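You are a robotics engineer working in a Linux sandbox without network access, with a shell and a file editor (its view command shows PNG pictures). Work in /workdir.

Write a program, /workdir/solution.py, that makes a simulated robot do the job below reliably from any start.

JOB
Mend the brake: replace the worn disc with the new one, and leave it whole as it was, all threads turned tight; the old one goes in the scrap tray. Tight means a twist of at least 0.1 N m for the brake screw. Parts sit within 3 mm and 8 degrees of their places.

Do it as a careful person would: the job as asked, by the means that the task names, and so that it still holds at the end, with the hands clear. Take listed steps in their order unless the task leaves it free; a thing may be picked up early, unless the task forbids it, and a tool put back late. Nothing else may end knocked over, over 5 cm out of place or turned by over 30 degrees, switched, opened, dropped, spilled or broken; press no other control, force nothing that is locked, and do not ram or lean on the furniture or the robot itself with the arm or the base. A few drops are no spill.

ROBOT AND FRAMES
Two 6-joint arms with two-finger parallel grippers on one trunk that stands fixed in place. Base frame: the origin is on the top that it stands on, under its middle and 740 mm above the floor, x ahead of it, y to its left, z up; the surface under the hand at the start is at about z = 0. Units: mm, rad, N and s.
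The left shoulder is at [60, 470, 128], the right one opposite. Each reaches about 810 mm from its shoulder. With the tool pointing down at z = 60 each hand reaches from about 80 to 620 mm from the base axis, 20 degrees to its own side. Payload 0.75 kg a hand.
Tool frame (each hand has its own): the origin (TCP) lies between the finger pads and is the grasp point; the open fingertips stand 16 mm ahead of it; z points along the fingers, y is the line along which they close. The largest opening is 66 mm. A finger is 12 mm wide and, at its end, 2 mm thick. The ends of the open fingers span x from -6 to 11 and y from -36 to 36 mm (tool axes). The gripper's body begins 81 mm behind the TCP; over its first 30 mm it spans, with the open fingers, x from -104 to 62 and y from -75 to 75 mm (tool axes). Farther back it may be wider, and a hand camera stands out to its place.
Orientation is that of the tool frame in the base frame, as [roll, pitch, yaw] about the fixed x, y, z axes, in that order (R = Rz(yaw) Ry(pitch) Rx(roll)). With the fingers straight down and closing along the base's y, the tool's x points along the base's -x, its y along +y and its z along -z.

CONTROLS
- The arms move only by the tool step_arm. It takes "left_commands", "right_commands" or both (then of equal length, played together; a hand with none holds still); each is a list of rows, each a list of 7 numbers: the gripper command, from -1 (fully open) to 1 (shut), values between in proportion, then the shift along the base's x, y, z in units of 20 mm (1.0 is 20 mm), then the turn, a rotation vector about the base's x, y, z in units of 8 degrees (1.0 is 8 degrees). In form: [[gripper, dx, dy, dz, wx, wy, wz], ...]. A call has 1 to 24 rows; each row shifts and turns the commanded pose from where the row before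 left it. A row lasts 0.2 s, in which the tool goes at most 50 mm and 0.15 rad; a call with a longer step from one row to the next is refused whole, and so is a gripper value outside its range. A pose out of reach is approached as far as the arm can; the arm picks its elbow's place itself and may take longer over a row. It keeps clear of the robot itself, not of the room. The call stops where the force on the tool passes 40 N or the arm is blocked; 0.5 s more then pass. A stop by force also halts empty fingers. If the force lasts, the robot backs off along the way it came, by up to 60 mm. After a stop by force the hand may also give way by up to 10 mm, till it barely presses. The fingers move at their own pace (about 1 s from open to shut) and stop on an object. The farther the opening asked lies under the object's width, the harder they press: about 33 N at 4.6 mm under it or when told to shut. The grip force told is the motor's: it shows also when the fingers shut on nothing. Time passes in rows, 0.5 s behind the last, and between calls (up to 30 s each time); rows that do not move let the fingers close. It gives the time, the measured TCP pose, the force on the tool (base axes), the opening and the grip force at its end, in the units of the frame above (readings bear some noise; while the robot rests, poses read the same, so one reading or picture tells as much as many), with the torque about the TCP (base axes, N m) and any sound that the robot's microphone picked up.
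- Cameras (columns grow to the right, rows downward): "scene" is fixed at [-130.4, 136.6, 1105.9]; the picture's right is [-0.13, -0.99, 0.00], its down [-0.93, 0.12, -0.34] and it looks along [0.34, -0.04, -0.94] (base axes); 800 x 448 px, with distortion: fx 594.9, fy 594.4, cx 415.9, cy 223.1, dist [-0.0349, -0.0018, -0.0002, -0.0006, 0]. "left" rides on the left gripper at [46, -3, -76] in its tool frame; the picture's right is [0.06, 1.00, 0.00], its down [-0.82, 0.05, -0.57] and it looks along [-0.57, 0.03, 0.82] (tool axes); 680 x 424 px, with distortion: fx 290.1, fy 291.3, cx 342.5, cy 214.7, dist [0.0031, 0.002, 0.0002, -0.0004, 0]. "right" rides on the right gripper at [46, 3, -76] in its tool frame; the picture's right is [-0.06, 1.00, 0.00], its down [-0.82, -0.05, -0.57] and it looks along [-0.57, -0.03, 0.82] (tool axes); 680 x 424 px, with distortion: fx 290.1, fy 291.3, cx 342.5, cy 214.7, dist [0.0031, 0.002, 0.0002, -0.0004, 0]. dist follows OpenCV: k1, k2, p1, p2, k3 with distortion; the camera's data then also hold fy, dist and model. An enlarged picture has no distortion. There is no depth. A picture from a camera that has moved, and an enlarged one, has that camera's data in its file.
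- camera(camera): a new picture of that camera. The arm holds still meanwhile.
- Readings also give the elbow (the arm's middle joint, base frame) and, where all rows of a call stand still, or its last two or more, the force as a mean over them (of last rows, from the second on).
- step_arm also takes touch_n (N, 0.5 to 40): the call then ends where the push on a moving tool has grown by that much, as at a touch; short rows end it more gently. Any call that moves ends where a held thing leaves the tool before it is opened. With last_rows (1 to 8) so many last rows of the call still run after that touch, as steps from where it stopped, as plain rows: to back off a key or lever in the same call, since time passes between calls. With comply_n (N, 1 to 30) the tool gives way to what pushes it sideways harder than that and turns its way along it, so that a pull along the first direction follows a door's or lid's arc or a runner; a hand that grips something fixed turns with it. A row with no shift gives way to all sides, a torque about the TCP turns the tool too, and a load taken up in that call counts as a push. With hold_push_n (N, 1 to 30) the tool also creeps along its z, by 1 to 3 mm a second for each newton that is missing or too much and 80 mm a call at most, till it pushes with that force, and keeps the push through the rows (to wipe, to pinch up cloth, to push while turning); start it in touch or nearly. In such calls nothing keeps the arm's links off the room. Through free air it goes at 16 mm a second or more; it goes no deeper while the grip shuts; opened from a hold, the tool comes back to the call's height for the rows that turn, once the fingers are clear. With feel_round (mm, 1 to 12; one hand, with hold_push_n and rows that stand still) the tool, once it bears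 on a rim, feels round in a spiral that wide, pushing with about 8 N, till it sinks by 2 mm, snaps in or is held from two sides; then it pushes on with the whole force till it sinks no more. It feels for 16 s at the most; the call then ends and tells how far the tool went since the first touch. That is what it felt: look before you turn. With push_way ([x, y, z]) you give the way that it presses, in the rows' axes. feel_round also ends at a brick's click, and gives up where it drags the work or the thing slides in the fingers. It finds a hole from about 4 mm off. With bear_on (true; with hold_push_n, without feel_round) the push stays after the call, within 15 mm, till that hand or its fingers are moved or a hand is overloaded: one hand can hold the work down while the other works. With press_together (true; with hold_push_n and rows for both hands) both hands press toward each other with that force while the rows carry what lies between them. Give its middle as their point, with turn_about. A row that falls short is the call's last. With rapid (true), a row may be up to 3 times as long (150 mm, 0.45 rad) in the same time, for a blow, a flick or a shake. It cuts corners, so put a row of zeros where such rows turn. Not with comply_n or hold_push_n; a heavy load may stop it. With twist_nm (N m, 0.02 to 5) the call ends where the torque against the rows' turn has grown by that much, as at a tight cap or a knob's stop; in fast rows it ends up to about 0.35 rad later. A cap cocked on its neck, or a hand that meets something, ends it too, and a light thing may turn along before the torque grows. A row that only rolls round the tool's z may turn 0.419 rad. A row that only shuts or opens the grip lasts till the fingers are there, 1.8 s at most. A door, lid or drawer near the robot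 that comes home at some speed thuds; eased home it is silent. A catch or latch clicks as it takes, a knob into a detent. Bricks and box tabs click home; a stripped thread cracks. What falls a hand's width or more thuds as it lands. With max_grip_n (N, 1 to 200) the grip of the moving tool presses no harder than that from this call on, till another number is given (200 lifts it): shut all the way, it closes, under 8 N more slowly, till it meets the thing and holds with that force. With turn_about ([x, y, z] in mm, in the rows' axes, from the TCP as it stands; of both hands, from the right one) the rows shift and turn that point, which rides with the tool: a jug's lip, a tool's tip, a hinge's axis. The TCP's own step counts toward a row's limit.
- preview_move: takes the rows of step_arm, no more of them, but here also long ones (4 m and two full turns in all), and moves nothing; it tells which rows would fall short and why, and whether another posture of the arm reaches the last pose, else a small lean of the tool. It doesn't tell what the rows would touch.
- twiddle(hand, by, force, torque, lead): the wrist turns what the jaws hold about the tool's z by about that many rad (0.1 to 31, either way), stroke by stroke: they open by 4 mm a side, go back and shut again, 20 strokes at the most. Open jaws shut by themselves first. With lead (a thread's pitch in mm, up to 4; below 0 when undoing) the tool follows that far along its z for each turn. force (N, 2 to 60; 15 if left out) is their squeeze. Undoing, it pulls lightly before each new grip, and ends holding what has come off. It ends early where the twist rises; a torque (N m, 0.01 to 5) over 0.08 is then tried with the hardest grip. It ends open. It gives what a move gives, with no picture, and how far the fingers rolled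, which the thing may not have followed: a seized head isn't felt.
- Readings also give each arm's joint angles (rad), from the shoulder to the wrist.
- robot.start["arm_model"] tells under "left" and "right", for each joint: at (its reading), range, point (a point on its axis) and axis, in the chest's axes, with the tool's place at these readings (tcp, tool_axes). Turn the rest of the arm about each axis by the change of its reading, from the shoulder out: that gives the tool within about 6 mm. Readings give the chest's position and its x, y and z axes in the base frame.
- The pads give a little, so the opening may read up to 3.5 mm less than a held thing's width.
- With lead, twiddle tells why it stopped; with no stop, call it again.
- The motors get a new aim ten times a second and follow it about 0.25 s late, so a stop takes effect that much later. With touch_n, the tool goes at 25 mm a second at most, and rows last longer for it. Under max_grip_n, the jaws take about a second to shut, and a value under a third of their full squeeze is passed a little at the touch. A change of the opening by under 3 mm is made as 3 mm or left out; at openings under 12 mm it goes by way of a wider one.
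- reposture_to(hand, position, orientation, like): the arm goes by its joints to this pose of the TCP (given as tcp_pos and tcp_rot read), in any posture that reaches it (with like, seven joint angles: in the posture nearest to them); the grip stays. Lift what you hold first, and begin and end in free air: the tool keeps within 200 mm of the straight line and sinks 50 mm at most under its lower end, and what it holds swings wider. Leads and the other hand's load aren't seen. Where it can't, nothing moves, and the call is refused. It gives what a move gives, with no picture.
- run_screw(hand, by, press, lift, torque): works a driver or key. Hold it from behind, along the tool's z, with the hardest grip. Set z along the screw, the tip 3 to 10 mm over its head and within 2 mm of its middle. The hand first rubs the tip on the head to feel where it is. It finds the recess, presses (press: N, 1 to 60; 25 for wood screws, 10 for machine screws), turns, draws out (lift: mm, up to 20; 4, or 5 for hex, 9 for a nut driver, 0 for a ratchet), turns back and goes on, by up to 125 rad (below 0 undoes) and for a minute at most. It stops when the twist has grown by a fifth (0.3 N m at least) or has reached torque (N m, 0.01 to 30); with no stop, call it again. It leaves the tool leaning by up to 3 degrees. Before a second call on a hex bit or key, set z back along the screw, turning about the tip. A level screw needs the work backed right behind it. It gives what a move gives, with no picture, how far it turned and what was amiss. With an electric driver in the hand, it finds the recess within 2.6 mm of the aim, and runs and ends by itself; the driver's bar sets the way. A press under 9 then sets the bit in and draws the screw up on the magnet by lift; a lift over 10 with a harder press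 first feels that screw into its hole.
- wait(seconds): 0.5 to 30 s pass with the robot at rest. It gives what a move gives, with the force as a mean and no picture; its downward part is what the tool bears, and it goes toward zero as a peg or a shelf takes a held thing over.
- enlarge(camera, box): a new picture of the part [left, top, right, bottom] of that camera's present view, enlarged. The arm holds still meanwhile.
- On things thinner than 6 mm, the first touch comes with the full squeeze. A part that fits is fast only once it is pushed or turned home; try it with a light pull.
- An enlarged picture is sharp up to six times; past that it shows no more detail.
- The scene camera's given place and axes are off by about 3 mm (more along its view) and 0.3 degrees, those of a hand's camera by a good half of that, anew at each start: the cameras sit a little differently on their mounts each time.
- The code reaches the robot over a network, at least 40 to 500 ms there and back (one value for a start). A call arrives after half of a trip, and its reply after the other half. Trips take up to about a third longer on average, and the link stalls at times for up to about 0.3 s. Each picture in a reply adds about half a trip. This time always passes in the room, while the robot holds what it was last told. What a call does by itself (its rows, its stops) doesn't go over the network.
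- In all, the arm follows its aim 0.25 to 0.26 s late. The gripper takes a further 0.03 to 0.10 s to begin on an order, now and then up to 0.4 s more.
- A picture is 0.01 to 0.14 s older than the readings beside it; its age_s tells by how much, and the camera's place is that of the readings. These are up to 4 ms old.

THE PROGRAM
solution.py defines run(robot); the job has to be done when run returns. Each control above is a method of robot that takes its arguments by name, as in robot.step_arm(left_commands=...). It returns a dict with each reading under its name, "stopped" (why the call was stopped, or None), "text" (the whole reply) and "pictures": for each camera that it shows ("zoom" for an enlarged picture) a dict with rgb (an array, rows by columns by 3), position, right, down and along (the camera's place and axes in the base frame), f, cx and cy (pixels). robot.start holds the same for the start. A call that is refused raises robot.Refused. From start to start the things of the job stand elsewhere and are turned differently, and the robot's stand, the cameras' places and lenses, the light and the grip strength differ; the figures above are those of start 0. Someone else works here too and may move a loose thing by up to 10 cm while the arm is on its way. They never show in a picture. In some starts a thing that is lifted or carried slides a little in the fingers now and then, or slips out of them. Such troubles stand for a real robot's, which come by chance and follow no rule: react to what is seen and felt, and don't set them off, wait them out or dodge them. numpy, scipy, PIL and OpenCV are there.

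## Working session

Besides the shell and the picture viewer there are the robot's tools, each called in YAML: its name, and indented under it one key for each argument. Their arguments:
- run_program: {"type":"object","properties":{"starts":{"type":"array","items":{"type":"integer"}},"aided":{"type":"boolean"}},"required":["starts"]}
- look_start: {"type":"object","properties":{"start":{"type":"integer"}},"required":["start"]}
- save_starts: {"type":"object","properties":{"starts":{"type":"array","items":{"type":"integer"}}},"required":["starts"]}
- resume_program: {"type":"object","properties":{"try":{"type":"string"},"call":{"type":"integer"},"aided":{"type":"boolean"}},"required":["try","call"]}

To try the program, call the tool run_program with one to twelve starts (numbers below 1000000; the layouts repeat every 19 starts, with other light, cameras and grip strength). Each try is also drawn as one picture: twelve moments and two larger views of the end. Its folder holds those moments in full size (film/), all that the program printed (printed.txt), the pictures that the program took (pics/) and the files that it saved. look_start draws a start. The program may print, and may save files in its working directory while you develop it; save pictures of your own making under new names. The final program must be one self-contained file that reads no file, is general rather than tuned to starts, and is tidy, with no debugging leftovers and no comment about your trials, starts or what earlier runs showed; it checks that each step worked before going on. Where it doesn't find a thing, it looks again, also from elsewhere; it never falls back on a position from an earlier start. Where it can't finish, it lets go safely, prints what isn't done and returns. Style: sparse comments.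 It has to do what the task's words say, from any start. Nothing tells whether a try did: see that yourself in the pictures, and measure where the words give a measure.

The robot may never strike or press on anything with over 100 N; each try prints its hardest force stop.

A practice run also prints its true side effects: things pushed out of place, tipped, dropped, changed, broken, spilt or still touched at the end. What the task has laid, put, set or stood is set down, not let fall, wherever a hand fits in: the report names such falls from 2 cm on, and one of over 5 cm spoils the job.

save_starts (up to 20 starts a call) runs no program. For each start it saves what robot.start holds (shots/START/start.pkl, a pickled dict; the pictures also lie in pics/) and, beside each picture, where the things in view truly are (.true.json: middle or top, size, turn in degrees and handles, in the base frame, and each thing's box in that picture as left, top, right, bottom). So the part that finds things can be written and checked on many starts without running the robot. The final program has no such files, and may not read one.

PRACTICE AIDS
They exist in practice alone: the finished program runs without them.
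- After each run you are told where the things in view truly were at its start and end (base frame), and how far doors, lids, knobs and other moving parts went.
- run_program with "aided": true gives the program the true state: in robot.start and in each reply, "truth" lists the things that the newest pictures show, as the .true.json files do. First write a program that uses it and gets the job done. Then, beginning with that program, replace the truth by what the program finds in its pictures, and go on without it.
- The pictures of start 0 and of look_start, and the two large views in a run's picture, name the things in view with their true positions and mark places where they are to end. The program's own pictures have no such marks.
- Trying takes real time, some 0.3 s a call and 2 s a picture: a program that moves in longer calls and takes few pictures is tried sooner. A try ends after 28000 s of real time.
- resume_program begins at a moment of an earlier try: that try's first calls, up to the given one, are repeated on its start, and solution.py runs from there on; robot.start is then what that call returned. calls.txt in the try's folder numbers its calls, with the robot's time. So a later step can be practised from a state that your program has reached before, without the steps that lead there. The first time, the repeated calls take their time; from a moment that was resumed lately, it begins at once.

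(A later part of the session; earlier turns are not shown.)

```bash
cd /workdir; grep -n "^l 41[0-9]\.\|^l 42[0-9]\.\|^l 43[0-5]" runs/062_start13/moves.txt | cut -c1-260 | head -30; for s in 6; do wc -l runs/062_start$s/log.txt; grep -v "^  fit\|^  File\|^     *[a-z~^]*[(~^]" runs/062_start$s/log.txt | cut -c1-170 | head -190; cat runs/062_start$s/printed.txt | cut -c1-200 | grep -v "^  " | head -20; done
```

```text
198:l 411.3 c-q [ -0.66 -41.37 -26.97   8.36   4.48   3.43] q [1285.2  390.6 1392.9  412.  1045.  2118.9] bias [ -1.51 -28.9  -19.3   15.97   0.5   -0.95] F [ 1.5 -2.8 -6.6] tip [146.85 -50.27 121.89] w 49.3
199:l 415.5 c-q [  9.62 -15.    -8.3    9.02   0.44   9.13] q [ 554.6 -650.  2494.5  546.7 1256.2 1394.5] bias [ -1.51 -21.5  -18.08  22.28   7.12  -0.94] F [ 3.  -2.5 -1.7] tip [145.74 298.98 142.14] w 49.3
200:l 417.1 c-q [ 7.41  3.47 -7.1   9.08 -5.74  1.4 ] q [ 562.  -387.  2746.6  680.9  829.6 1100.9] bias [ -1.51 -21.51 -16.52  16.85  10.73  -0.94] F [-0.3 -1.1 -1.1] tip [144.11 296.23  32.6 ] w 49.0
201:l 418.0 c-q [  1.12  19.59  -1.2   21.79 -12.86 -23.49] q [ 563.5 -362.5 2758.7  679.3  796.  1091.6] bias [ -1.51 -15.67 -13.56   9.79   6.62   1.92] F [1.8 0.9 0.1] tip [144.62 298.94  24.39] w 49.0
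202:l 418.8 c-q [  0.47 -14.66 -14.23   3.75   6.3    5.71] q [ 561.5 -363.5 2759.4  685.4  796.3 1087.8] bias [ -1.51 -15.67 -13.57   9.93   6.66   1.92] F [ 1.1 -1.4 -7.5] tip [144.7  298.27  24.86] w 49.0
203:l 420.0 c-q [-2.46 -2.34 -4.85 11.2  -3.44 -5.11] q [ 567.1 -347.8 2759.7  684.3  794.6 1080.8] bias [ -1.51 -15.64 -13.44   9.62   6.97   1.92] F [-2.2  1.8  0.6] tip [142.58 298.85  22.1 ] w 49.0
204:l 421.2 c-q [ -2.46   9.56  -0.48  18.76 -16.06 -17.64] q [ 567.1 -348.2 2759.6  683.9  795.1 1081.3] bias [ -1.51 -15.64 -13.45   9.62   6.96   1.92] F [-0.5 -0.1 -3. ] tip [142.58 298.87  22.2 ] w 49.0
205:l 422.4 c-q [ -2.46  20.09   3.11  25.84 -27.37 -28.79] q [ 567.1 -348.2 2759.6  683.9  795.1 1081.3] bias [ -1.51 -15.64 -13.45   9.62   6.96   1.92] F [-1.1 -1.5 -2.3] tip [142.58 298.87  22.2 ] w 49.0
206:l 423.6 c-q [ -2.46  30.8    6.61  33.19 -38.67 -40.22] q [ 567.1 -348.2 2759.6  683.9  795.1 1081.3] bias [ -1.51 -15.64 -13.45   9.62   6.96   1.92] F [-0.9 -0.7 -1.5] tip [142.58 298.87  22.2 ] w 49.0
207:l 424.8 c-q [ -2.45  41.7   10.    40.83 -49.97 -51.94] q [ 567.1 -348.2 2759.6  683.9  795.1 1081.3] bias [ -1.51 -15.64 -13.45   9.62   6.96   1.92] F [-0.2 -0.3 -3. ] tip [142.58 298.87  22.2 ] w 49.0
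208:l 425.9 c-q [ -2.45  52.78  13.29  48.77 -61.26 -63.95] q [ 567.1 -348.2 2759.6  683.9  795.1 1081.3] bias [ -1.51 -15.64 -13.45   9.62   6.96   1.92] F [-0.3 -0.7 -2.3] tip [142.58 298.87  22.2 ] w 49.0
209:l 427.1 c-q [ -2.45  64.04  16.47  57.01 -72.55 -76.28] q [ 567.1 -348.2 2759.6  683.9  795.1 1081.3] bias [ -1.51 -15.64 -13.45   9.62   6.96   1.92] F [-0.6 -0.6 -2.4] tip [142.58 298.87  22.2 ] w 49.0
210:l 428.3 c-q [ -1.93  75.31  19.74  66.12 -84.49 -89.75] q [ 566.6 -348.  2759.4  683.3  795.7 1082.2] bias [ -1.51 -15.64 -13.44   9.62   6.97   1.92] F [-0.7 -3.1 -2.5] tip [142.58 298.99  22.21] w 49.0
211:l 429.5 c-q [  -1.38   87.14   22.55   75.17  -95.99 -102.37] q [ 566.  -348.3 2759.6  683.2  796.  1081.8] bias [ -1.51 -15.64 -13.44   9.62   6.98   1.92] F [ 1.4 -1.9 -3.5] tip [142.58 299.09  22.21] w 49.0
212:l 431.5 c-q [ -0.57   4.16  33.7    0.88 -60.14 -24.49] q [ 564.8 -655.9 2458.3  548.7 1323.1 1431. ] bias [ -1.51 -15.56 -15.21  16.84   3.35   1.92] F [-0.5 -0.8 -6.6] tip [138.81 299.47 154.79] w 49.0
213:l 433.1 c-q [  7.32  77.57  28.64  53.04 -95.86 -71.35] q [ 557.9 -455.1 2713.7  631.5  916.  1176.5] bias [ -1.51 -15.64 -14.11  12.17   5.82   1.92] F [-0.3 -0.8 -0.1] tip [143.74 298.81  50.83] w 49.0
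214:l 434.2 c-q [  8.5   79.28  29.41  63.93 -95.14 -90.82] q [ 556.1 -416.1 2733.7  644.5  871.5 1152.9] bias [-1.51 -9.62 -7.85 17.14  0.28 -4.08] F [-0.8 -0.1 -0.3] tip [143.61 300.29  39.23] w 49.0
215:l 435.4 c-q [  1.24  64.15  23.13  50.43 -90.91 -78.43] q [ 563.4 -463.9 2714.   618.   940.1 1205.7] bias [-1.51 -9.54 -8.05 18.17  0.07 -4.08] F [-0.1 -1.2 -6.7] tip [138.71 301.63  52.07] w 49.0
189 runs/062_start6/log.txt
saved step1 at 20 t 29.1
pick right [  0. -14.] 33.79039052200166 10.0
  driver 0.89 95 1 [-108.7    -0.46   78.91    5.72   -1.38   74.93] roll 7 w 65.9 38.8
  driver 0.93 124 1 [-114.82    0.01   38.64   -0.32    0.06   39.2 ] roll -1 w 34.0 40.4
  gripping [-0.34  0.02  0.44] [ 0.91 -0.56 -0.33] [ 1.7 -0.7  0.2]
  driver 0.95 130 1 [-114.97   -0.03    5.26   -0.49   -0.02    7.53] roll 2 w 25.9 46.1
  driver 0.97 135 1 [-115.36   -0.26    4.91   -0.9    -0.01    8.01] roll 1 w 25.9 53.5
  driver 0.82 56 7 [-22.59   7.28 254.53 -20.36   4.51 140.09] roll 1 w 50.0 62.5
  driver 0.84 70 7 [  4.45  -3.24 218.12   3.85  -2.21 103.63] roll 1 w 50.0 66.0
  driver 0.81 162 7 [  4.6    2.08 161.98   3.71   1.27  47.49] roll 0 w 42.2 71.2
  driver 0.85 193 7 [  5.69   1.12 134.43   4.47   0.61  19.93] roll -0 w 42.2 74.5
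  taking [-0.79 -0.3  -0.5 ] [ 0.   -0.27  0.06] roll -24
  driver 0.94 74 5 [  3.51  -0.19 131.78   2.79  -0.32  17.28] roll 2 w 24.8 79.2
    held [  3.5   -0.18 131.78   2.79  -0.33  17.28] roll -26
  driver 0.89 192 3 [  4.82  -0.13 132.49   2.78  -0.19  18.  ] roll 1 w 24.8 92.7
    held [  4.76  -0.19 132.49   2.77  -0.18  18.  ] roll -26
  driver 0.95 75 1 [  2.51   0.16 133.6    2.61  -0.18  19.1 ] roll 0 w 24.8 94.7
    held [  2.98   0.12 133.6    2.6   -0.18  19.1 ] roll -26
      truth ([204.0, 70.0, 96.0], 139.0, 0)
hover tip [ 0.07 -0.39  9.05] lean 0.5 97.5 [ -0.2  -16.37 -10.05   3.14   0.91  -0.83]
   touch [-0.32  0.34 -1.95] [ 1.4 -1.3  8.8]
TURNED tip [ 0.08 -1.38 -1.82] F [ 0.6 -1.9 17.9] tw 0.10 q6 2.89 w 24.4 True False 103.1
  driver 0.93 71 1 [  1.55   0.13 135.07   1.79  -0.05  20.57] roll -1 w 24.4 107.5
    held [  1.69   0.11 134.9    1.83  -0.05  20.4 ] roll -25
      truth ([204.0, 70.0, 97.0], 113.0, 0)
hover tip [0.06 0.32 5.73] lean 0.3 109.5 [ -0.16 -16.45  -9.89   0.14   1.57   0.86]
   touch [-0.4   0.74 -3.32] [-1.3  3.3  4.1]
TURNED tip [-0.14 -0.27 -3.64] F [-0.2 -2.3 18.2] tw 0.05 q6 2.89 w 24.4 True False 115.1
  driver 0.94 73 1 [  1.76   0.13 136.03   1.41   0.04  21.53] roll -2 w 24.1 119.5
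    held [  1.3    0.2  134.54   1.88  -0.04  20.04] roll -23
      truth ([204.0, 70.0, 98.0], 29.0, 0)
hover tip [-0.44 -0.35  6.87] lean 0.7 121.4 [  0.01 -16.62  -9.48   0.56   2.77   2.06]
   touch [-0.28  0.25 -2.82] [-1.7  4.3  3.3]
TURNED tip [-0.39 -0.29 -3.33] F [-0.7  3.2 17.2] tw 0.08 q6 2.89 w 24.1 True False 127.1
  driver 0.95 70 1 [  0.38   0.2  134.84   1.71  -0.1   20.35] roll -1 w 24.1 131.6
    held [  0.4    0.19 134.54   1.8   -0.11  20.05] roll -22
      truth ([204.0, 70.0, 98.0], -61.0, 0)
hover tip [-0.36  1.03  5.03] lean 0.4 136.1 [  0.16 -19.68 -11.26   1.03  -0.7    1.15]
   touch [-0.79  0.74 -2.88] [-1.   2.6  2.6]
TURNED tip [-0.38  0.65 -3.4 ] F [ 0.   1.5 16.9] tw 0.05 q6 2.89 w 24.1 True False 141.7
  driver 0.93 68 1 [  0.51   0.04 134.5    1.68  -0.04  20.  ] roll -1 w 24.1 146.1
    held [  0.41   0.06 134.5    1.68  -0.05  20.  ] roll -21
      truth ([204.0, 70.0, 99.0], -152.0, 0)
hover tip [-0.11  0.61  7.01] lean 0.5 146.1 [  0.16 -19.68 -11.27   1.02  -0.76   1.15]
   touch [-0.77  0.03 -2.82] [ 1.2 -2.1  4.9]
TURNED tip [-0.46  0.19 -3.63] F [-1.7  4.8 12.4] tw 0.05 q6 2.89 w 24.1 True False 152.1
RISE [0.11 0.16 3.36] 0.69 20 ([204.0, 70.0, 100.0], 117.0, 0) 161.3
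  driver 0.91 181 3 [  1.3   -0.13 131.2    2.38  -0.17  16.7 ] roll -1 w 23.7 167.1
    held [  1.32  -0.13 131.2    2.39  -0.18  16.7 ] roll -20
  driver 0.94 72 1 [  0.04  -0.01 132.33   2.18  -0.09  17.85] roll 0 w 23.7 168.9
    held [ -0.1   -0.   132.33   2.19  -0.09  17.85] roll -21
      truth ([204.0, 70.0, 100.0], 117.0, 0)
hover tip [-0.5  -0.17  8.14] lean 0.3 170.0 [  0.02 -17.68  -9.94   0.48   0.79   1.32]
   touch [ 0.76 -0.61 -0.43] [-1.3  4.7  6.4]
TURNED tip [ 0.34 -0.32 -1.9 ] F [-0.1  3.9 15.8] tw 0.08 q6 2.89 w 22.9 True False 175.6
  driver 0.99 70 1 [ -1.1    0.52 133.86   1.26   0.06  19.38] roll -3 w 22.9 180.0
    held [ -1.89   0.59 133.08   1.53   0.02  18.64] roll -18
      truth ([204.0, 71.0, 100.0], 19.0, 0)
hover tip [0.16 0.08 5.48] lean 0.3 182.0 [  0.08 -17.35 -10.27  -0.33   3.85  -0.34]
   touch [-0.35  0.06 -2.62] [ 0.5 -1.2  7.2]
TURNED tip [ -8.74 -13.66  -6.11] F [  3.2 -11.5  11.3] tw 1.09 q6 2.86 w 25.5 True False 187.6
  driver 0.92 150 15 [-23.22  -4.98 120.85  -5.13  -0.6    7.87] roll 14 w 25.2 194.9
    held [-25.88  -5.09 130.7   -6.82  -1.14  17.87] roll -31
  driver 0.94 113 5 [-23.1   -5.15 124.2   -6.5   -0.47  11.01] roll -1 w 25.2 197.2
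    held [-25.48  -5.17 130.73  -8.54  -0.33  17.59] roll -30
      truth None
  driver 0.89 64 1 [-26.16  -4.9  131.34  -9.91  -0.28  18.1 ] roll -2 w 25.2 202.3
    held [-24.01  -5.48 131.61  -9.73  -0.27  18.13] roll -28
  driver 0.84 63 1 [-94.64  14.58 121.06  19.6    7.83 117.39] roll -1 w 47.7 209.7
  driver 0.86 84 1 [-112.82   -0.67   38.      1.68   -0.08   38.18] roll -1 w 37.7 212.6
       unsettled [-7.7   3.01  0.18] [-0.09  0.23  1.1 ]
       unsettled [-10.     4.03  -0.9 ] [-0.16  0.81  1.95]
  gripping [-10.     4.03  -0.9 ] [-0.16  0.81  1.95] [  2.6 -12.2   3.5]
TROUBLE undoing the screws the driver was missed 221.6
Traceback (most recent call last):
<run_path>.Failed: the driver was missed
  driver 0.89 65 1 [-25.42  -4.39 129.18  -8.92  -0.25  15.95] roll 2 w 24.8 261.9
    held [-25.95  -4.46 130.94  -9.72  -0.23  17.68] roll -29
  driver 0.89 66 1 [-98.69  19.83 117.25  15.56  12.34 116.3 ] roll -2 w 48.5 269.4
  driver 0.83 80 1 [-114.49   -0.17   36.74    0.01    0.17   36.63] roll 0 w 38.5 273.1
       unsettled [-7.3   2.67 -0.97] [-0.21 -0.79 -0.24]
       unsettled [-10.02   3.56  -1.5 ] [0.35 0.21 1.63]
  gripping [-10.02   3.56  -1.5 ] [0.35 0.21 1.63] [  1.4 -12.5   4.9]
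TROUBLE undoing the screws the driver was missed 282.3
Traceback (most recent call last):
<run_path>.Failed: the driver was missed
  driver 0.88 63 1 [-25.44  -4.46 129.08  -8.88  -0.26  15.86] roll 2 w 24.8 309.8
    held [-25.96  -4.46 130.95  -9.71  -0.23  17.68] roll -28
  driver 0.88 66 1 [-98.84  22.17 116.18  15.42  14.86 114.9 ] roll -2 w 48.5 317.2
  driver 0.87 84 1 [-113.95    0.47   38.94    0.53    1.31   37.  ] roll 2 w 37.7 320.9
       unsettled [-7.7   2.58 -1.06] [-0.43 -0.55 -0.08]
       unsettled [-10.34   3.47  -1.43] [-0.32 -0.22  0.92]
  gripping [-10.34   3.47  -1.43] [-0.32 -0.22  0.92] [ -1.  -20.5   6.9]
TROUBLE undoing the screws the driver was missed 329.9
Traceback (most recent call last):
<run_path>.Failed: the driver was missed
  driver 0.88 64 1 [-25.28  -4.59 129.19  -8.9   -0.24  15.96] roll 1 w 24.8 357.5
    held [-25.95  -4.59 130.92  -9.7   -0.19  17.67] roll -29
  driver 0.87 65 1 [-99.11  20.42 118.96  15.07  12.97 114.57] roll -1 w 47.7 365.0
  driver 0.90 89 1 [-114.95    0.52   33.24   -0.52    1.49   36.97] roll 2 w 37.7 368.7
       unsettled [-6.78  2.53 -0.76] [-0.65 -0.47 -0.15]
       unsettled [-9.62  4.1  -1.4 ] [-0.44  0.19  1.02]
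  gripping [-9.62  4.1  -1.4 ] [-0.44  0.19  1.02] [ -2.  -18.9   7.3]
TROUBLE undoing the screws the driver was missed 377.4
Traceback (most recent call last):
<run_path>.Failed: the driver was missed
saved step1 at 20 t 29.1
undoing the screws: the driver was missed
undoing the screws: the driver was missed
undoing the screws: the driver was missed
undoing the screws: the driver was missed
Traceback (most recent call last):
<run_path>.Failed: the driver was missed
```

```bash
cd /workdir; for s in 0; do wc -l runs/062_start$s/log.txt; grep -v "^  fit\|^  File\|^     *[a-z~^]*[(~^]\|^  driver\|^   touch\|^hover\|^    [a-z]" runs/062_start$s/log.txt | cut -c1-170 | head -190; done; grep "held" runs/062_start0/log.txt | cut -c1-100 | awk 'NR%2==0' | head -40
```

```text
285 runs/062_start0/log.txt
saved step1 at 21 t 35.5
pick left [0. 0.] 35.0 10.0
  gripping [-0.59  0.65 -0.15] [-0.73 -0.39  0.09] [-0.4  0.5  3. ]
  taking [-0.12  0.27  0.32] [ 0.6  -0.27  0.1 ] roll -11
      truth ([135.0, -110.0, 96.0], -109.0, 0)
TURNED tip [ 2.65  5.27 -1.38] F [ 0.9 -0.3 19.7] tw 0.10 q6 -2.89 w 22.2 True False 144.4
      truth ([135.0, -110.0, 97.0], 161.0, 0)
TURNED tip [-0.22  0.34 -1.72] F [-0.5 -3.5 14.9] tw 0.07 q6 -2.89 w 22.2 True False 162.1
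      truth ([135.0, -110.0, 97.0], 70.0, 0)
TURNED tip [ 0.02  0.82 -1.76] F [-0.2 -2.6 16.3] tw 0.07 q6 -2.89 w 22.2 True False 179.7
      truth ([135.0, -110.0, 98.0], -20.0, 0)
TURNED tip [ 0.3   0.69 -2.11] F [ 1.1 -0.6 16.2] tw 0.11 q6 -2.88 w 22.2 True False 192.5
      truth ([135.0, -110.0, 99.0], -110.0, 0)
TURNED tip [-0.64 -0.23 -0.86] F [ 0.7  1.9 19.6] tw 0.10 q6 -2.89 w 22.2 True False 211.3
RISE [-0.    0.06  2.46] 0.70 28 ([135.0, -110.0, 100.0], 161.0, 0) 221.6
      truth ([135.0, -110.0, 100.0], 161.0, 0)
TURNED tip [-0.61 -0.87 -1.18] F [ 1.9 -0.9 18.2] tw 0.07 q6 -2.89 w 22.2 True False 240.6
      truth ([134.0, -110.0, 100.0], 70.0, 0)
TURNED tip [-0.5   0.44  0.61] F [ 0.8 -2.4 16.9] tw 0.07 q6 -2.88 w 22.2 True False 255.6
      truth ([135.0, -110.0, 100.0], -21.0, 0)
TURNED tip [ 1.81  2.75 -0.38] F [-0.9 -5.9 16.1] tw 0.09 q6 -2.89 w 22.2 True False 273.1
RISE [-0.03  0.09  2.28] 0.74 31 ([135.0, -110.0, 100.0], -114.0, 0) 283.8
      truth ([135.0, -110.0, 100.0], -114.0, 0)
TURNED tip [ 0.22 -0.03  0.2 ] F [-1.4 -5.6 13.8] tw 0.11 q6 -2.89 w 22.2 True False 306.5
      truth ([135.0, -109.0, 100.0], 163.0, 0)
TURNED tip [ 0.08  0.4  -0.55] F [ 0.5  0.  20.1] tw 0.06 q6 -2.89 w 22.2 True False 319.1
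      truth ([135.0, -109.0, 100.0], 79.0, 0)
TURNED tip [-0.88 -1.22 -0.79] F [-0.7 -3.3 16. ] tw 0.05 q6 -2.88 w 22.2 True False 332.9
      truth ([135.0, -109.0, 100.0], -25.0, 0)
TURNED tip [-0.66  2.82  2.34] F [ 0.8 -3.8 19.3] tw 0.07 q6 -2.88 w 22.2 True False 347.0
RISE [0.02 0.1  3.05] 0.68 28 ([135.0, -109.0, 100.0], -85.0, 0) 357.4
      truth ([135.0, -109.0, 100.0], -85.0, 0)
TURNED tip [-0.    0.12 -0.13] F [ 0.6  0.  20.3] tw 0.04 q6 -2.89 w 22.2 True False 378.7
      truth ([135.0, -109.0, 100.0], -113.0, 0)
TURNED tip [ 1.88  4.52 -0.17] F [ 1.3 -3.9 17.4] tw 0.11 q6 -2.89 w 22.2 True False 397.6
      truth ([135.0, -109.0, 100.0], 158.0, 0)
TURNED tip [ 0.3   1.23 -1.66] F [ 0.1 -2.2 14.5] tw 0.09 q6 -2.89 w 22.2 True False 413.9
      truth ([156.0, -45.0, 96.0], -109.0, 0)
TURNED tip [1.48 2.23 1.09] F [ 1.1  0.  17.9] tw 0.07 q6 -2.89 w 22.2 True False 434.8
      truth ([156.0, -45.0, 97.0], 162.0, 0)
TURNED tip [0.8  1.81 0.59] F [ 1.2  0.4 21.6] tw 0.09 q6 -2.89 w 22.2 True False 448.6
      truth ([156.0, -45.0, 97.0], 68.0, 0)
TURNED tip [1.6  2.31 0.45] F [ 1.3  1.  20.8] tw 0.06 q6 -2.89 w 22.2 True False 463.7
      truth ([156.0, -45.0, 98.0], -17.0, 0)
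TURNED tip [2.33 4.87 0.88] F [-1.6 -4.4 13.1] tw 0.06 q6 -2.88 w 22.2 True False 480.2
      truth ([156.0, -45.0, 99.0], -107.0, 0)
       unsettled [-8.65 -4.36  0.63] [ 0.33 -0.17 -0.65]
       unsettled [-11.74  -4.93  -0.92] [ 0.91 -0.09 -0.63]
  gripping [-11.74  -4.93  -0.92] [ 0.91 -0.09 -0.63] [ 0.4 18.9  8.5]
TROUBLE undoing the screws the driver was missed 522.5
Traceback (most recent call last):
<run_path>.Failed: the driver was missed
       unsettled [-8.25 -4.34 -0.66] [-0.18  0.45 -1.41]
       unsettled [-10.76  -5.31  -1.89] [ 0.13  0.63 -1.4 ]
  gripping [-10.76  -5.31  -1.89] [ 0.13  0.63 -1.4 ] [ 0.2 20.  10. ]
TROUBLE undoing the screws the driver was missed 583.0
Traceback (most recent call last):
<run_path>.Failed: the driver was missed
       unsettled [-7.36 -3.76  0.23] [-0.08 -0.81 -0.68]
       unsettled [-11.63  -5.73  -2.37] [ 0.02  0.59 -2.29]
  gripping [-11.63  -5.73  -2.37] [ 0.02  0.59 -2.29] [ 1.9 18.   6.8]
TROUBLE undoing the screws the driver was missed 642.1
Traceback (most recent call last):
<run_path>.Failed: the driver was missed
       unsettled [-9.12 -4.54  0.55] [ 0.44 -0.47 -0.61]
       unsettled [-13.46  -6.37  -1.27] [ 0.16  0.49 -2.17]
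  gripping [-13.46  -6.37  -1.27] [ 0.16  0.49 -2.17] [ 0.1 19.9  7.7]
TROUBLE undoing the screws the driver was missed 704.1
Traceback (most recent call last):
<run_path>.Failed: the driver was missed
    held [  7.31  -0.05 130.99   4.34  -0.34  16.53] roll -12
    held [  1.67   0.77 132.49   3.94  -0.23  18.02] roll -12
    held [  0.86   0.66 132.5    3.83  -0.17  18.04] roll -9
    held [  0.3    0.47 131.01   4.11  -0.32  16.58] roll -11
    held [  3.13   0.65 131.     4.42  -0.11  16.51] roll -12
    held [  4.9    1.07 132.31   3.93  -0.24  17.82] roll -12
    held [  2.75   0.93 132.5    3.98  -0.13  18.01] roll -12
    held [  4.17   0.88 131.29   4.05  -0.13  16.79] roll -12
    held [  2.71   0.78 132.09   3.86  -0.19  17.6 ] roll -12
    held [  3.91   1.04 132.49   6.07  -0.21  18.02] roll -11
    held [  4.35   0.91 131.06   6.29  -0.01  16.58] roll -10
    held [  3.01   0.96 130.99   6.24  -0.04  16.54] roll -12
    held [ 20.53  -1.48 131.01  15.36  -0.54  16.63] roll -9
    held [ 22.39  -2.04 131.02  16.76  -0.71  16.67] roll -11
    held [ 23.31  -0.81 131.03  17.05  -0.47  16.7 ] roll -11
```

```bash
cd /workdir; for s in 9 2 12 13; do echo == $s; grep "truth\|TURNED\|RISE" runs/062_start$s/log.txt | sed 's/TURNED tip.*F//' | cut -c1-100 | paste - - | cut -c1-170 | head -60; done
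```

```text
== 9
      truth ([192.0, 13.0, 96.0], -129.0, 0)	alse 121.2
      truth ([192.0, 13.0, 97.0], 155.0, 0)	alse 133.3
      truth ([192.0, 13.0, 97.0], 65.0, 0)	alse 144.3
      truth ([192.0, 13.0, 98.0], -25.0, 0)	alse 159.2
      truth ([192.0, 13.0, 99.0], 153.0, 0)	alse 173.0
RISE [ 0.03 -0.    3.75] 0.68 28 ([192.0, 13.0, 99.0], 64.0, 0) 184.5	      truth ([192.0, 13.0, 99.0], 64.0, 0)
alse 201.8	      truth ([192.0, 13.0, 100.0], 34.0, 0)
alse 213.9	      truth ([149.0, -40.0, 96.0], -129.0, 0)
alse 232.2	      truth ([149.0, -40.0, 97.0], 154.0, 0)
alse 245.2	      truth ([149.0, -40.0, 97.0], -31.0, 0)
alse 258.2	      truth ([149.0, -40.0, 98.0], -116.0, 0)
alse 273.8	      truth ([149.0, -40.0, 98.0], 62.0, 0)
alse 288.6	RISE [0.04 0.04 2.36] 0.81 30 ([149.0, -40.0, 99.0], -27.0, 0) 298.6
      truth ([149.0, -40.0, 99.0], -27.0, 0)	alse 314.5
      truth ([149.0, -40.0, 100.0], -120.0, 0)	alse 328.3
      truth ([150.0, -40.0, 100.0], 149.0, 0)	alse 343.4
      truth ([150.0, -40.0, 100.0], 59.0, 0)	alse 357.5
RISE [ 0.08 -0.12  3.03] 0.76 29 ([150.0, -40.0, 100.0], -31.0, 0) 368.2	      truth ([150.0, -40.0, 100.0], -31.0, 0)
alse 386.1	      truth ([149.0, -40.0, 100.0], -119.0, 0)
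alse 398.1	      truth ([149.0, -40.0, 100.0], -84.0, 0)
alse 411.3	RISE [-0.11 -0.13  4.29] 0.91 41 ([144.0, -23.0, 100.0], -4.0, 0) 520.4
      truth ([144.0, -23.0, 100.0], -4.0, 0)	alse 542.7
== 2
      truth ([170.0, -34.0, 96.0], -55.0, 0)	alse 120.7
      truth ([170.0, -34.0, 97.0], -107.0, 0)	alse 130.8
      truth ([170.0, -34.0, 98.0], 164.0, 0)	alse 140.8
      truth ([170.0, -34.0, 98.0], 74.0, 0)	alse 154.0
      truth ([170.0, -34.0, 99.0], 44.0, 0)	alse 164.8
RISE [-0.03 -0.06  3.24] 0.75 21 ([169.0, -34.0, 100.0], -16.0, 0) 174.2	      truth ([169.0, -34.0, 100.0], -16.0, 0)
alse 188.5	      truth ([160.0, -46.0, 100.0], -10.0, 0)
RISE [-0.07 -0.06  4.09] 0.94 30 ([160.0, -46.0, 100.0], -10.0, 0) 330.6	      truth ([160.0, -46.0, 100.0], -10.0, 0)
      truth ([160.0, -46.0, 100.0], -10.0, 0)	alse 363.0
      truth ([160.0, -46.0, 100.0], -10.0, 0)	RISE [-0.05 -0.09  3.92] 0.82 23 ([160.0, -46.0, 100.0], -14.0, 0) 387.9
      truth ([160.0, -46.0, 100.0], -14.0, 0)	alse 413.1
      truth ([215.0, -86.0, 96.0], -36.0, 0)	      truth ([215.0, -86.0, 96.0], -36.0, 0)
alse 435.7	      truth ([215.0, -86.0, 97.0], -99.0, 0)
alse 448.1	      truth ([215.0, -86.0, 98.0], -130.0, 0)
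alse 460.5	      truth ([215.0, -86.0, 98.0], 169.0, 0)
alse 474.4	      truth ([215.0, -86.0, 99.0], 139.0, 0)
alse 487.0	RISE [0.2  0.09 3.73] 0.88 29 ([214.0, -86.0, 100.0], 108.0, 0) 509.3
== 12
      truth ([172.0, 113.0, 96.0], 120.0, 0)	alse 134.1
      truth ([172.0, 113.0, 97.0], 30.0, 0)	alse 147.9
      truth ([172.0, 113.0, 97.0], -58.0, 0)	alse 163.5
      truth ([172.0, 113.0, 98.0], -148.0, 0)	alse 175.6
      truth ([172.0, 113.0, 99.0], 121.0, 0)	alse 186.2
RISE [0.05 0.05 3.21] 0.74 26 ([172.0, 113.0, 100.0], 32.0, 0) 195.3	      truth ([172.0, 113.0, 100.0], 32.0, 0)
alse 211.2	      truth ([172.0, 113.0, 100.0], -61.0, 0)
alse 221.7	      truth ([206.0, 55.0, 96.0], 120.0, 0)
alse 236.4	      truth ([206.0, 55.0, 97.0], 32.0, 0)
alse 246.9	      truth ([206.0, 55.0, 97.0], -58.0, 0)
alse 260.8	      truth ([206.0, 55.0, 98.0], -148.0, 0)
alse 275.7	      truth ([206.0, 55.0, 99.0], -178.0, 0)
alse 288.6	RISE [-0.02 -0.01  3.86] 0.84 32 ([206.0, 55.0, 100.0], 121.0, 0) 298.1
      truth ([206.0, 55.0, 100.0], 121.0, 0)	alse 314.1
      truth ([172.0, 113.0, 100.0], -180.0, 0)	 [ 0.4 -3.   5.5] tw 0.10 q6 1.45 w 24.9 True True 757.6
      truth ([172.0, 113.0, 100.0], 128.0, 0)	alse 769.4
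      truth ([172.0, 113.0, 99.0], -20.0, 0)	 [ 0.2 -1.7  4.2] tw 0.07 q6 0.06 w 24.9 True True 778.4
      truth ([172.0, 113.0, 99.0], -132.0, 0)	 [ 0.3 -1.2  1.6] tw 0.12 q6 0.96 w 24.9 True True 790.1
      truth ([206.0, 55.0, 100.0], 87.0, 0)	alse 806.1
      truth ([206.0, 55.0, 99.0], 153.0, 0)	alse 819.8
      truth ([206.0, 55.0, 98.0], -168.0, 0)	alse 832.9
      truth ([206.0, 55.0, 97.0], -120.0, 0)	alse 846.6
      truth ([206.0, 55.0, 97.0], -30.0, 0)	alse 858.8
      truth ([206.0, 55.0, 96.0], 68.0, 0)	 [ 0.5 -1.4  1.7] tw 0.07 q6 2.79 w 24.6 True True 869.5
      truth ([206.0, 55.0, 96.0], 68.0, 0)	alse 884.7
      truth ([206.0, 55.0, 96.0], 68.0, 0)	 [-1.2  2.6 -2.9] tw 0.06 q6 2.50 w 24.6 True True 896.1
      truth ([206.0, 55.0, 96.0], 68.0, 0)	alse 908.2
      truth ([206.0, 55.0, 96.0], 68.0, 0)	 [ 0.8 -1.3  1.6] tw 0.08 q6 -2.74 w 23.8 True True 917.5
      truth ([206.0, 55.0, 96.0], -21.0, 0)	 [-0.1  3.  -3.1] tw 0.08 q6 2.38 w 23.8 True True 930.9
RISE [ 0.04  0.13 -0.33] 0.74 28 ([206.0, 55.0, 96.0], -21.0, 0) 938.6	RISE [-0.03  0.07  1.76] 0.81 29 ([172.0, 113.0, 99.0], 117.0, 0) 941.9
      truth ([172.0, 113.0, 99.0], 117.0, 0)	 [-0.4  1.5  0.8] tw 0.09 q6 -0.03 w 24.2 True True 1048.5
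      truth ([172.0, 113.0, 98.0], -52.0, 0)	alse 1060.6
      truth ([172.0, 113.0, 98.0], 151.0, 0)	alse 1070.5
      truth ([172.0, 113.0, 97.0], -128.0, 0)	alse 1084.3
      truth ([172.0, 113.0, 96.0], -39.0, 0)	alse 1096.4
      truth ([172.0, 113.0, 96.0], 78.0, 0)	 [ 0.7  1.3 -0.8] tw 0.09 q6 2.55 w 25.5 True True 1108.5
      truth ([172.0, 113.0, 96.0], 78.0, 0)	 [1.1 0.4 0.8] tw 0.08 q6 2.30 w 25.5 True True 1116.8
RISE [ 0.01  0.07 -0.88] 0.69 18 ([172.0, 113.0, 96.0], 78.0, 0) 1123.9	
== 13
      truth ([156.0, -18.0, 96.0], -112.0, 0)	alse 121.7
      truth ([156.0, -18.0, 97.0], 167.0, 0)	alse 132.8
      truth ([156.0, -18.0, 97.0], 78.0, 0)	alse 144.1
      truth ([156.0, -18.0, 98.0], -13.0, 0)	alse 154.6
      truth ([156.0, -18.0, 99.0], -108.0, 0)	alse 166.4
RISE [ 0.03 -0.03  3.62] 0.71 25 ([156.0, -18.0, 100.0], 168.0, 0) 175.7	      truth ([156.0, -18.0, 100.0], 168.0, 0)
alse 192.9	      truth ([156.0, -18.0, 100.0], 75.0, 0)
alse 203.9	      truth ([131.0, -82.0, 96.0], -111.0, 0)
alse 220.0	      truth ([131.0, -82.0, 97.0], 167.0, 0)
alse 231.9	      truth ([131.0, -82.0, 97.0], 77.0, 0)
alse 243.8	      truth ([131.0, -82.0, 98.0], -12.0, 0)
alse 255.0	      truth ([131.0, -82.0, 99.0], -107.0, 0)
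alse 267.6	RISE [ 0.03 -0.03  2.76] 0.78 28 ([131.0, -82.0, 100.0], 163.0, 0) 276.6
      truth ([131.0, -82.0, 100.0], 163.0, 0)	alse 293.4
      truth ([131.0, -81.0, 100.0], 73.0, 0)	alse 306.8
      truth ([131.0, -82.0, 100.0], -18.0, 0)	alse 317.0
```

```bash
cd /workdir; ls runs/062_start0 runs/062_start0/pics | head -30; head -5 runs/062_start0/calls.txt; grep -n "28[0-9]\.[0-9]" runs/062_start0/calls.txt | cut -c1-150 | head; cat dev/mont.py; cat dev/dv.py
```

```text
runs/062_start0:
calls.txt
film
film.png
log.txt
moves.txt
pics
printed.txt
solution.py
step1.pkl

runs/062_start0/pics:
000_left.json
000_left.png
000_right.json
000_right.png
000_scene.json
000_scene.png
003_scene.json
003_scene.png
004_zoom.json
004_zoom.png
008_zoom.json
008_zoom.png
015_zoom.json
015_zoom.png
019_scene.json
019_scene.png
020_zoom.json
020_zoom.png
1 1.6 s reposture_to
2 3.0 s reposture_to
3 3.5 s camera
4 4.3 s enlarge
5 11.6 s step_arm
138:138 282.6 s step_arm
139:139 283.8 s step_arm
140:140 284.4 s enlarge
141:141 289.6 s step_arm
import sys,glob
from PIL import Image,ImageDraw
fs=[]
for a in sys.argv[2:]: fs+=sorted(glob.glob(a))
n=int(sys.argv[1]); w=1500//n if n>1 else 1200; 
ims=[Image.open(f).convert('RGB') for f in fs]
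h=int(w*424/680)
im=Image.new('RGB',(w*n,h*((len(fs)+n-1)//n)))
for i,(f,x) in enumerate(zip(fs,ims)):
    s=min(w/x.width,h/x.height)
    x=x.resize((int(x.width*s),int(x.height*s)),Image.LANCZOS);ImageDraw.Draw(x).text((3,3),f.split('/')[-1],fill=(255,255,0))
    im.paste(x,((i%n)*w,(i//n)*h))
im.save('/workdir/pics/v.png')
import sys,json,glob,pickle,os
sys.path.insert(0,'/workdir/dev')
import numpy as np, cv2
from PIL import Image
np.set_printoptions(precision=2,suppress=True,linewidth=170)
def loadpic(f):
    f=f.replace('.png','').replace('.json','')
    d=json.load(open(f+'.json')); d['rgb']=np.array(Image.open(f+'.png').convert('RGB')); return d
def draw(V,view,items,scale=1):
    im=cv2.resize(view.rgb,None,fx=scale,fy=scale,interpolation=cv2.INTER_CUBIC)
    cols=[(255,0,0),(255,0,255),(0,255,255),(255,255,0),(0,0,255)]
    for j,(T,body) in enumerate(items):
        X,uv,n,o=V.edge_points(view,T,body,[x for k,x in enumerate(items) if k!=j],gap=4)
        for u in ((uv+.5)*scale-.5).round().astype(int): im[u[1],u[0]]=cols[j%5]; im[u[1],min(u[0]+1,im.shape[1]-1)]=cols[j%5]
    return im
def mont(ims,n=2,w=700,f='/workdir/pics/v.png'):
    h=int(max(i.shape[0]*w/i.shape[1] for i in ims))
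    out=np.zeros((h*((len(ims)+n-1)//n),w*n,3),np.uint8)
    for k,i in enumerate(ims):
        x=cv2.resize(i,(w,int(i.shape[0]*w/i.shape[1])),interpolation=cv2.INTER_AREA) if i.shape[1]!=w else i
        out[(k//n)*h:(k//n)*h+x.shape[0],(k%n)*w:(k%n+1)*w]=x
    Image.fromarray(out).save(f)
def fitdims(V,mk,d,keys,sets,reach=3,iters=4,verbose=True):
    """sets: list of [views, T]; joint fit of dims and poses by finite differences on matched edges"""
    from scipy.optimize import least_squares
    for it in range(iters):
        body=mk(d); data=[]
        for S in sets:
            S[1],s,c=V.fit_pose(S[0],body,S[1],(10,10,10,4,4,5),(reach,),pivot=(0,0,90))
            rows,r,J,w=V.fit_pose.last
            cols=[]
            for k in keys:
                d2=dict(d);d2[k]+=0.1;b2=mk(d2);col=[]
                for view,C,X,found,normal,trust,owner in rows:
                    Tc=V.inv(C)@S[1];uv=view.project(V.apply(Tc,X));dd=np.zeros(len(X))
                    for i in np.unique(owner):
                        if body[i].points.shape==b2[i].points.shape and np.allclose(body[i].points,b2[i].points): continue
                        def sd(piece):
                            L=view.project(V.apply(Tc,piece.outline(Tc))).astype(np.float32)
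                            return np.array([cv2.pointPolygonTest(L,(float(a),float(b)),True) for a,b in uv[owner==i]]),L.mean(0)
                        a,c0=sd(body[i]);b,_=sd(b2[i])
                        dd[owner==i]=(b-a)/0.1*np.sign(((uv[owner==i]-c0)*normal[owner==i]).sum(1))
                    col.append(dd)
                cols.append(np.concatenate(col))
            data.append((J,np.array(cols).T,r,w,s))
        H=np.eye(len(keys))*0.5;g=np.zeros(len(keys))
        for J,K,r,w,s in data:
            A=np.linalg.inv(J.T@(J*w[:,None])+np.eye(6)*1e-3);B=J.T@(K*w[:,None])
            H+=K.T@(K*w[:,None])-B.T@A@B;g+=K.T@(w*r)-B.T@A@(J.T@(w*r))
        dl=np.linalg.solve(H,g)
        for k,x in zip(keys,dl): d[k]=d[k]+x
    if verbose: print(' '.join(f"{k}={d[k]:.2f}±{e:.2f}" for k,e in zip(keys,np.sqrt(np.diag(np.linalg.inv(H))))),np.array([x[4] for x in data]))
def bundle(V,mk,d,sets,reaches=(8,5,3,2),free=(0,1,2,3,4,5),sd=None):
    """d: dict of dims; sets: list of [view, C, T, others]; joint least squares on distances to the projected outlines"""
    from scipy.optimize import least_squares
    keys=list(d); x0=np.array([d[k] for k in keys],float); free=list(free)
    for reach in reaches:
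        body=mk(d); data=[]
        for v,C,T,others in sets:
            X,uv,n,o=V.edge_points(v,V.inv(C)@T,body,[(V.inv(C)@To,b) for To,b in others]); off,st=V.nearest_edges(v,uv,n,reach)
            k=st>3; data.append((uv[k]+off[k,None]*n[k],n[k],o[k]))
        def poses(x):
            out=[]
            for j,S in enumerate(sets):
                e=np.zeros(6); e[free]=x[len(keys)+j*len(free):][:len(free)]; out.append(S[2]@V.pose(e[:3],V.rot(e[3:]/100)))
            return out
        def res(x):
            b=mk(dict(zip(keys,x))); r=[(x[:len(keys)]-x0)/np.array([(sd or {}).get(k,3) for k in keys]),x[len(keys):]/10]
            for (v,C,_,_),T,(p,n,o) in zip(sets,poses(x),data):
                Tc=V.inv(C)@T; rr=np.zeros(len(p))
                for i in np.unique(o):
                    L=v.project(V.apply(Tc,b[i].outline(Tc))); q=p[o==i][:,None]; e=np.diff(L,axis=0)
                    t=np.clip(((q-L[:-1])*e).sum(2)/((e*e).sum(1)+1e-9),0,1); df=q-L[:-1]-t[...,None]*e
                    k=(df**2).sum(2).argmin(1); rr[o==i]=(df[np.arange(len(k)),k]*n[o==i]).sum(1)
                r.append(rr)
            return np.concatenate(r)
        o=least_squares(res,np.r_[[d[k] for k in keys],np.zeros(len(sets)*len(free))],loss='cauchy',f_scale=max(.5,reach/4),diff_step=None,max_nfev=12)
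        for S,T in zip(sets,poses(o.x)): S[2]=T
        d.update(zip(keys,o.x))
    cov=np.sqrt(np.diag(np.linalg.inv(o.jac.T@o.jac)))*0.6
    print(' '.join(f"{k}={d[k]:.2f}±{e:.2f}" for k,e in zip(keys,cov)),'share %.2f'%(np.abs(o.fun)<1).mean())
```

```bash
cd /workdir; grep -v "^  fit\|^  File\|^     *[a-z~^]*[(~^]" runs/062_start2/log.txt | cut -c1-170 | sed -n 38,75p;  grep -v "^  fit\|^  File\|^     *[a-z~^]*[(~^]" runs/062_start9/log.txt | cut -c1-170 | grep -n -A12 "386.1"
```

```text
      truth ([170.0, -34.0, 98.0], 74.0, 0)
hover tip [ 0.28 -0.77  5.48] lean 1.3 148.4 [ -0.69 -19.54  -6.14   3.18  -0.67   0.42]
   touch [ 0.12 -0.7   2.54] [-1.9 -6.9  8.1]
TURNED tip [-0.56  0.74  3.22] F [-0.4 -2.8 20.7] tw 0.04 q6 -2.89 w 22.7 True False 154.0
  driver 0.95 100 1 [ -0.56   0.79 132.3    1.82  -0.12  17.83] roll 0 w 22.4 158.3
    held [ -0.6    0.79 132.3    1.82  -0.12  17.83] roll -12
      truth ([170.0, -34.0, 99.0], 44.0, 0)
hover tip [0.38 0.33 6.31] lean 1.7 159.3 [ -0.49 -20.    -9.05   3.09   0.66  -1.88]
   touch [0.29 2.08 1.08] [-2.5 -5.3  5.3]
TURNED tip [2.17 0.87 0.45] F [ 0.  -2.2 17.5] tw 0.04 q6 -2.89 w 22.4 True False 164.8
RISE [-0.03 -0.06  3.24] 0.75 21 ([169.0, -34.0, 100.0], -16.0, 0) 174.2
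  driver 0.94 141 3 [ -0.63  -0.22 133.03   1.44  -0.29  18.55] roll -0 w 22.4 179.7
    held [ -1.06  -0.21 132.49   1.58  -0.32  18.02] roll -11
  driver 0.98 102 1 [ -1.26  -0.12 131.27   1.94  -0.27  16.82] roll -0 w 22.4 181.2
    held [ -1.23  -0.13 131.27   1.94  -0.26  16.82] roll -11
      truth ([169.0, -34.0, 100.0], -16.0, 0)
hover tip [-0.13 -0.37  8.12] lean 0.9 183.0 [ -0.57 -26.63  -2.2    0.68  -1.03  -1.65]
   touch [0.3  0.75 2.08] [-2.3 -7.5  5.6]
TURNED tip [11.46  3.35 -5.48] F [ 2.6  6.6 14.1] tw 1.47 q6 -2.84 w 25.8 False False 188.5
  driver 0.95 93 5 [-24.97  -8.17 118.93  -5.91  -0.97   6.25] roll 14 w 25.2 193.1
    held [-29.79  -8.49 130.34  -7.53  -2.17  18.21] roll -25
      truth ([160.0, -46.0, 100.0], -10.0, 0)
  driver 0.87 61 5 [-27.    -8.13 124.32  -8.47  -1.08  11.55] roll -1 w 25.2 205.1
    held [-26.93  -8.82 131.09 -11.29  -1.29  17.91] roll -25
  driver 0.74 52 7 [-108.46   21.85   99.94    5.69   17.91   91.79] roll 2 w 48.2 212.5
  driver 0.76 62 7 [-113.2    -0.33   43.83    0.78   -0.95   32.92] roll 4 w 38.1 215.6
       unsettled [ 0.59 -1.21  2.35] [ 0.17 -0.41  0.61]
  gripping [ 0.59 -1.21  2.35] [ 0.17 -0.41  0.61] [-1.   2.4 -3.4]
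  driver 0.87 120 1 [-114.3     0.45    4.17    0.08    0.03    9.44] roll 6 w 25.8 222.2
  driver 0.95 133 1 [-114.31    0.31    0.94   -0.09    0.04    8.92] roll 3 w 25.8 235.1
  driver 0.82 56 7 [  8.98 -15.87 251.39   5.14 -15.01 136.96] roll -10 w 50.1 243.9
  driver 0.81 67 7 [ -0.51  -6.34 211.72   1.21  -2.01  97.32] roll -2 w 50.1 247.7
       unsettled [-11.17   5.06  -0.42] [-0.21  0.45  1.66]
  driver 0.54 85 49 [ -5.    -6.17 184.21  -1.58   1.47  70.02] roll -2 w 43.1 254.1
TROUBLE undoing the screws the driver is not where it should be 254.1
Traceback (most recent call last):
129:TURNED tip [ 0.11 -0.54 -2.42] F [ 2.3  4.4 19.2] tw 0.07 q6 -2.89 w 22.5 True False 386.1
130-  driver 0.97 93 1 [ -3.92  -0.22 127.38   3.18  -0.11  13.1 ] roll 0 w 22.5 390.8
131-    held [ -3.45  -0.15 131.04   1.9   -0.22  16.67] roll -10
132-      truth ([149.0, -40.0, 100.0], -119.0, 0)
133-hover tip [-0.31  0.73  6.62] lean 4.6 392.2 [ -1.42 -17.46 -10.51   3.19   2.66   0.58]
134-   touch [ 0.44  1.4  -2.29] [-0.7 -5.3  3.3]
135-TURNED tip [ 8.34  2.87 -4.24] F [ 1.   0.1 13.8] tw 1.07 q6 -2.85 w 25.9 True False 398.1
136-  driver 0.98 47 5 [-14.14  -2.57 122.51  -1.4    0.03   8.75] roll 34 w 25.5 403.0
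137-    held [-14.74  -2.69 130.99  -1.56  -0.2   17.28] roll -44
138-      truth ([149.0, -40.0, 100.0], -84.0, 0)
139-hover tip [-0.2  -0.25  7.02] lean 4.5 405.4 [ -1.68 -20.82  -9.78   3.1    0.85   0.7 ]
140-   touch [-0.74  1.36 -2.75] [-1.6 -4.6  2.1]
141-TURNED tip [24.29  4.24 -9.7 ] F [11.4 16.5  9.1] tw 2.01 q6 -2.83 w 33.6 False False 411.3
```

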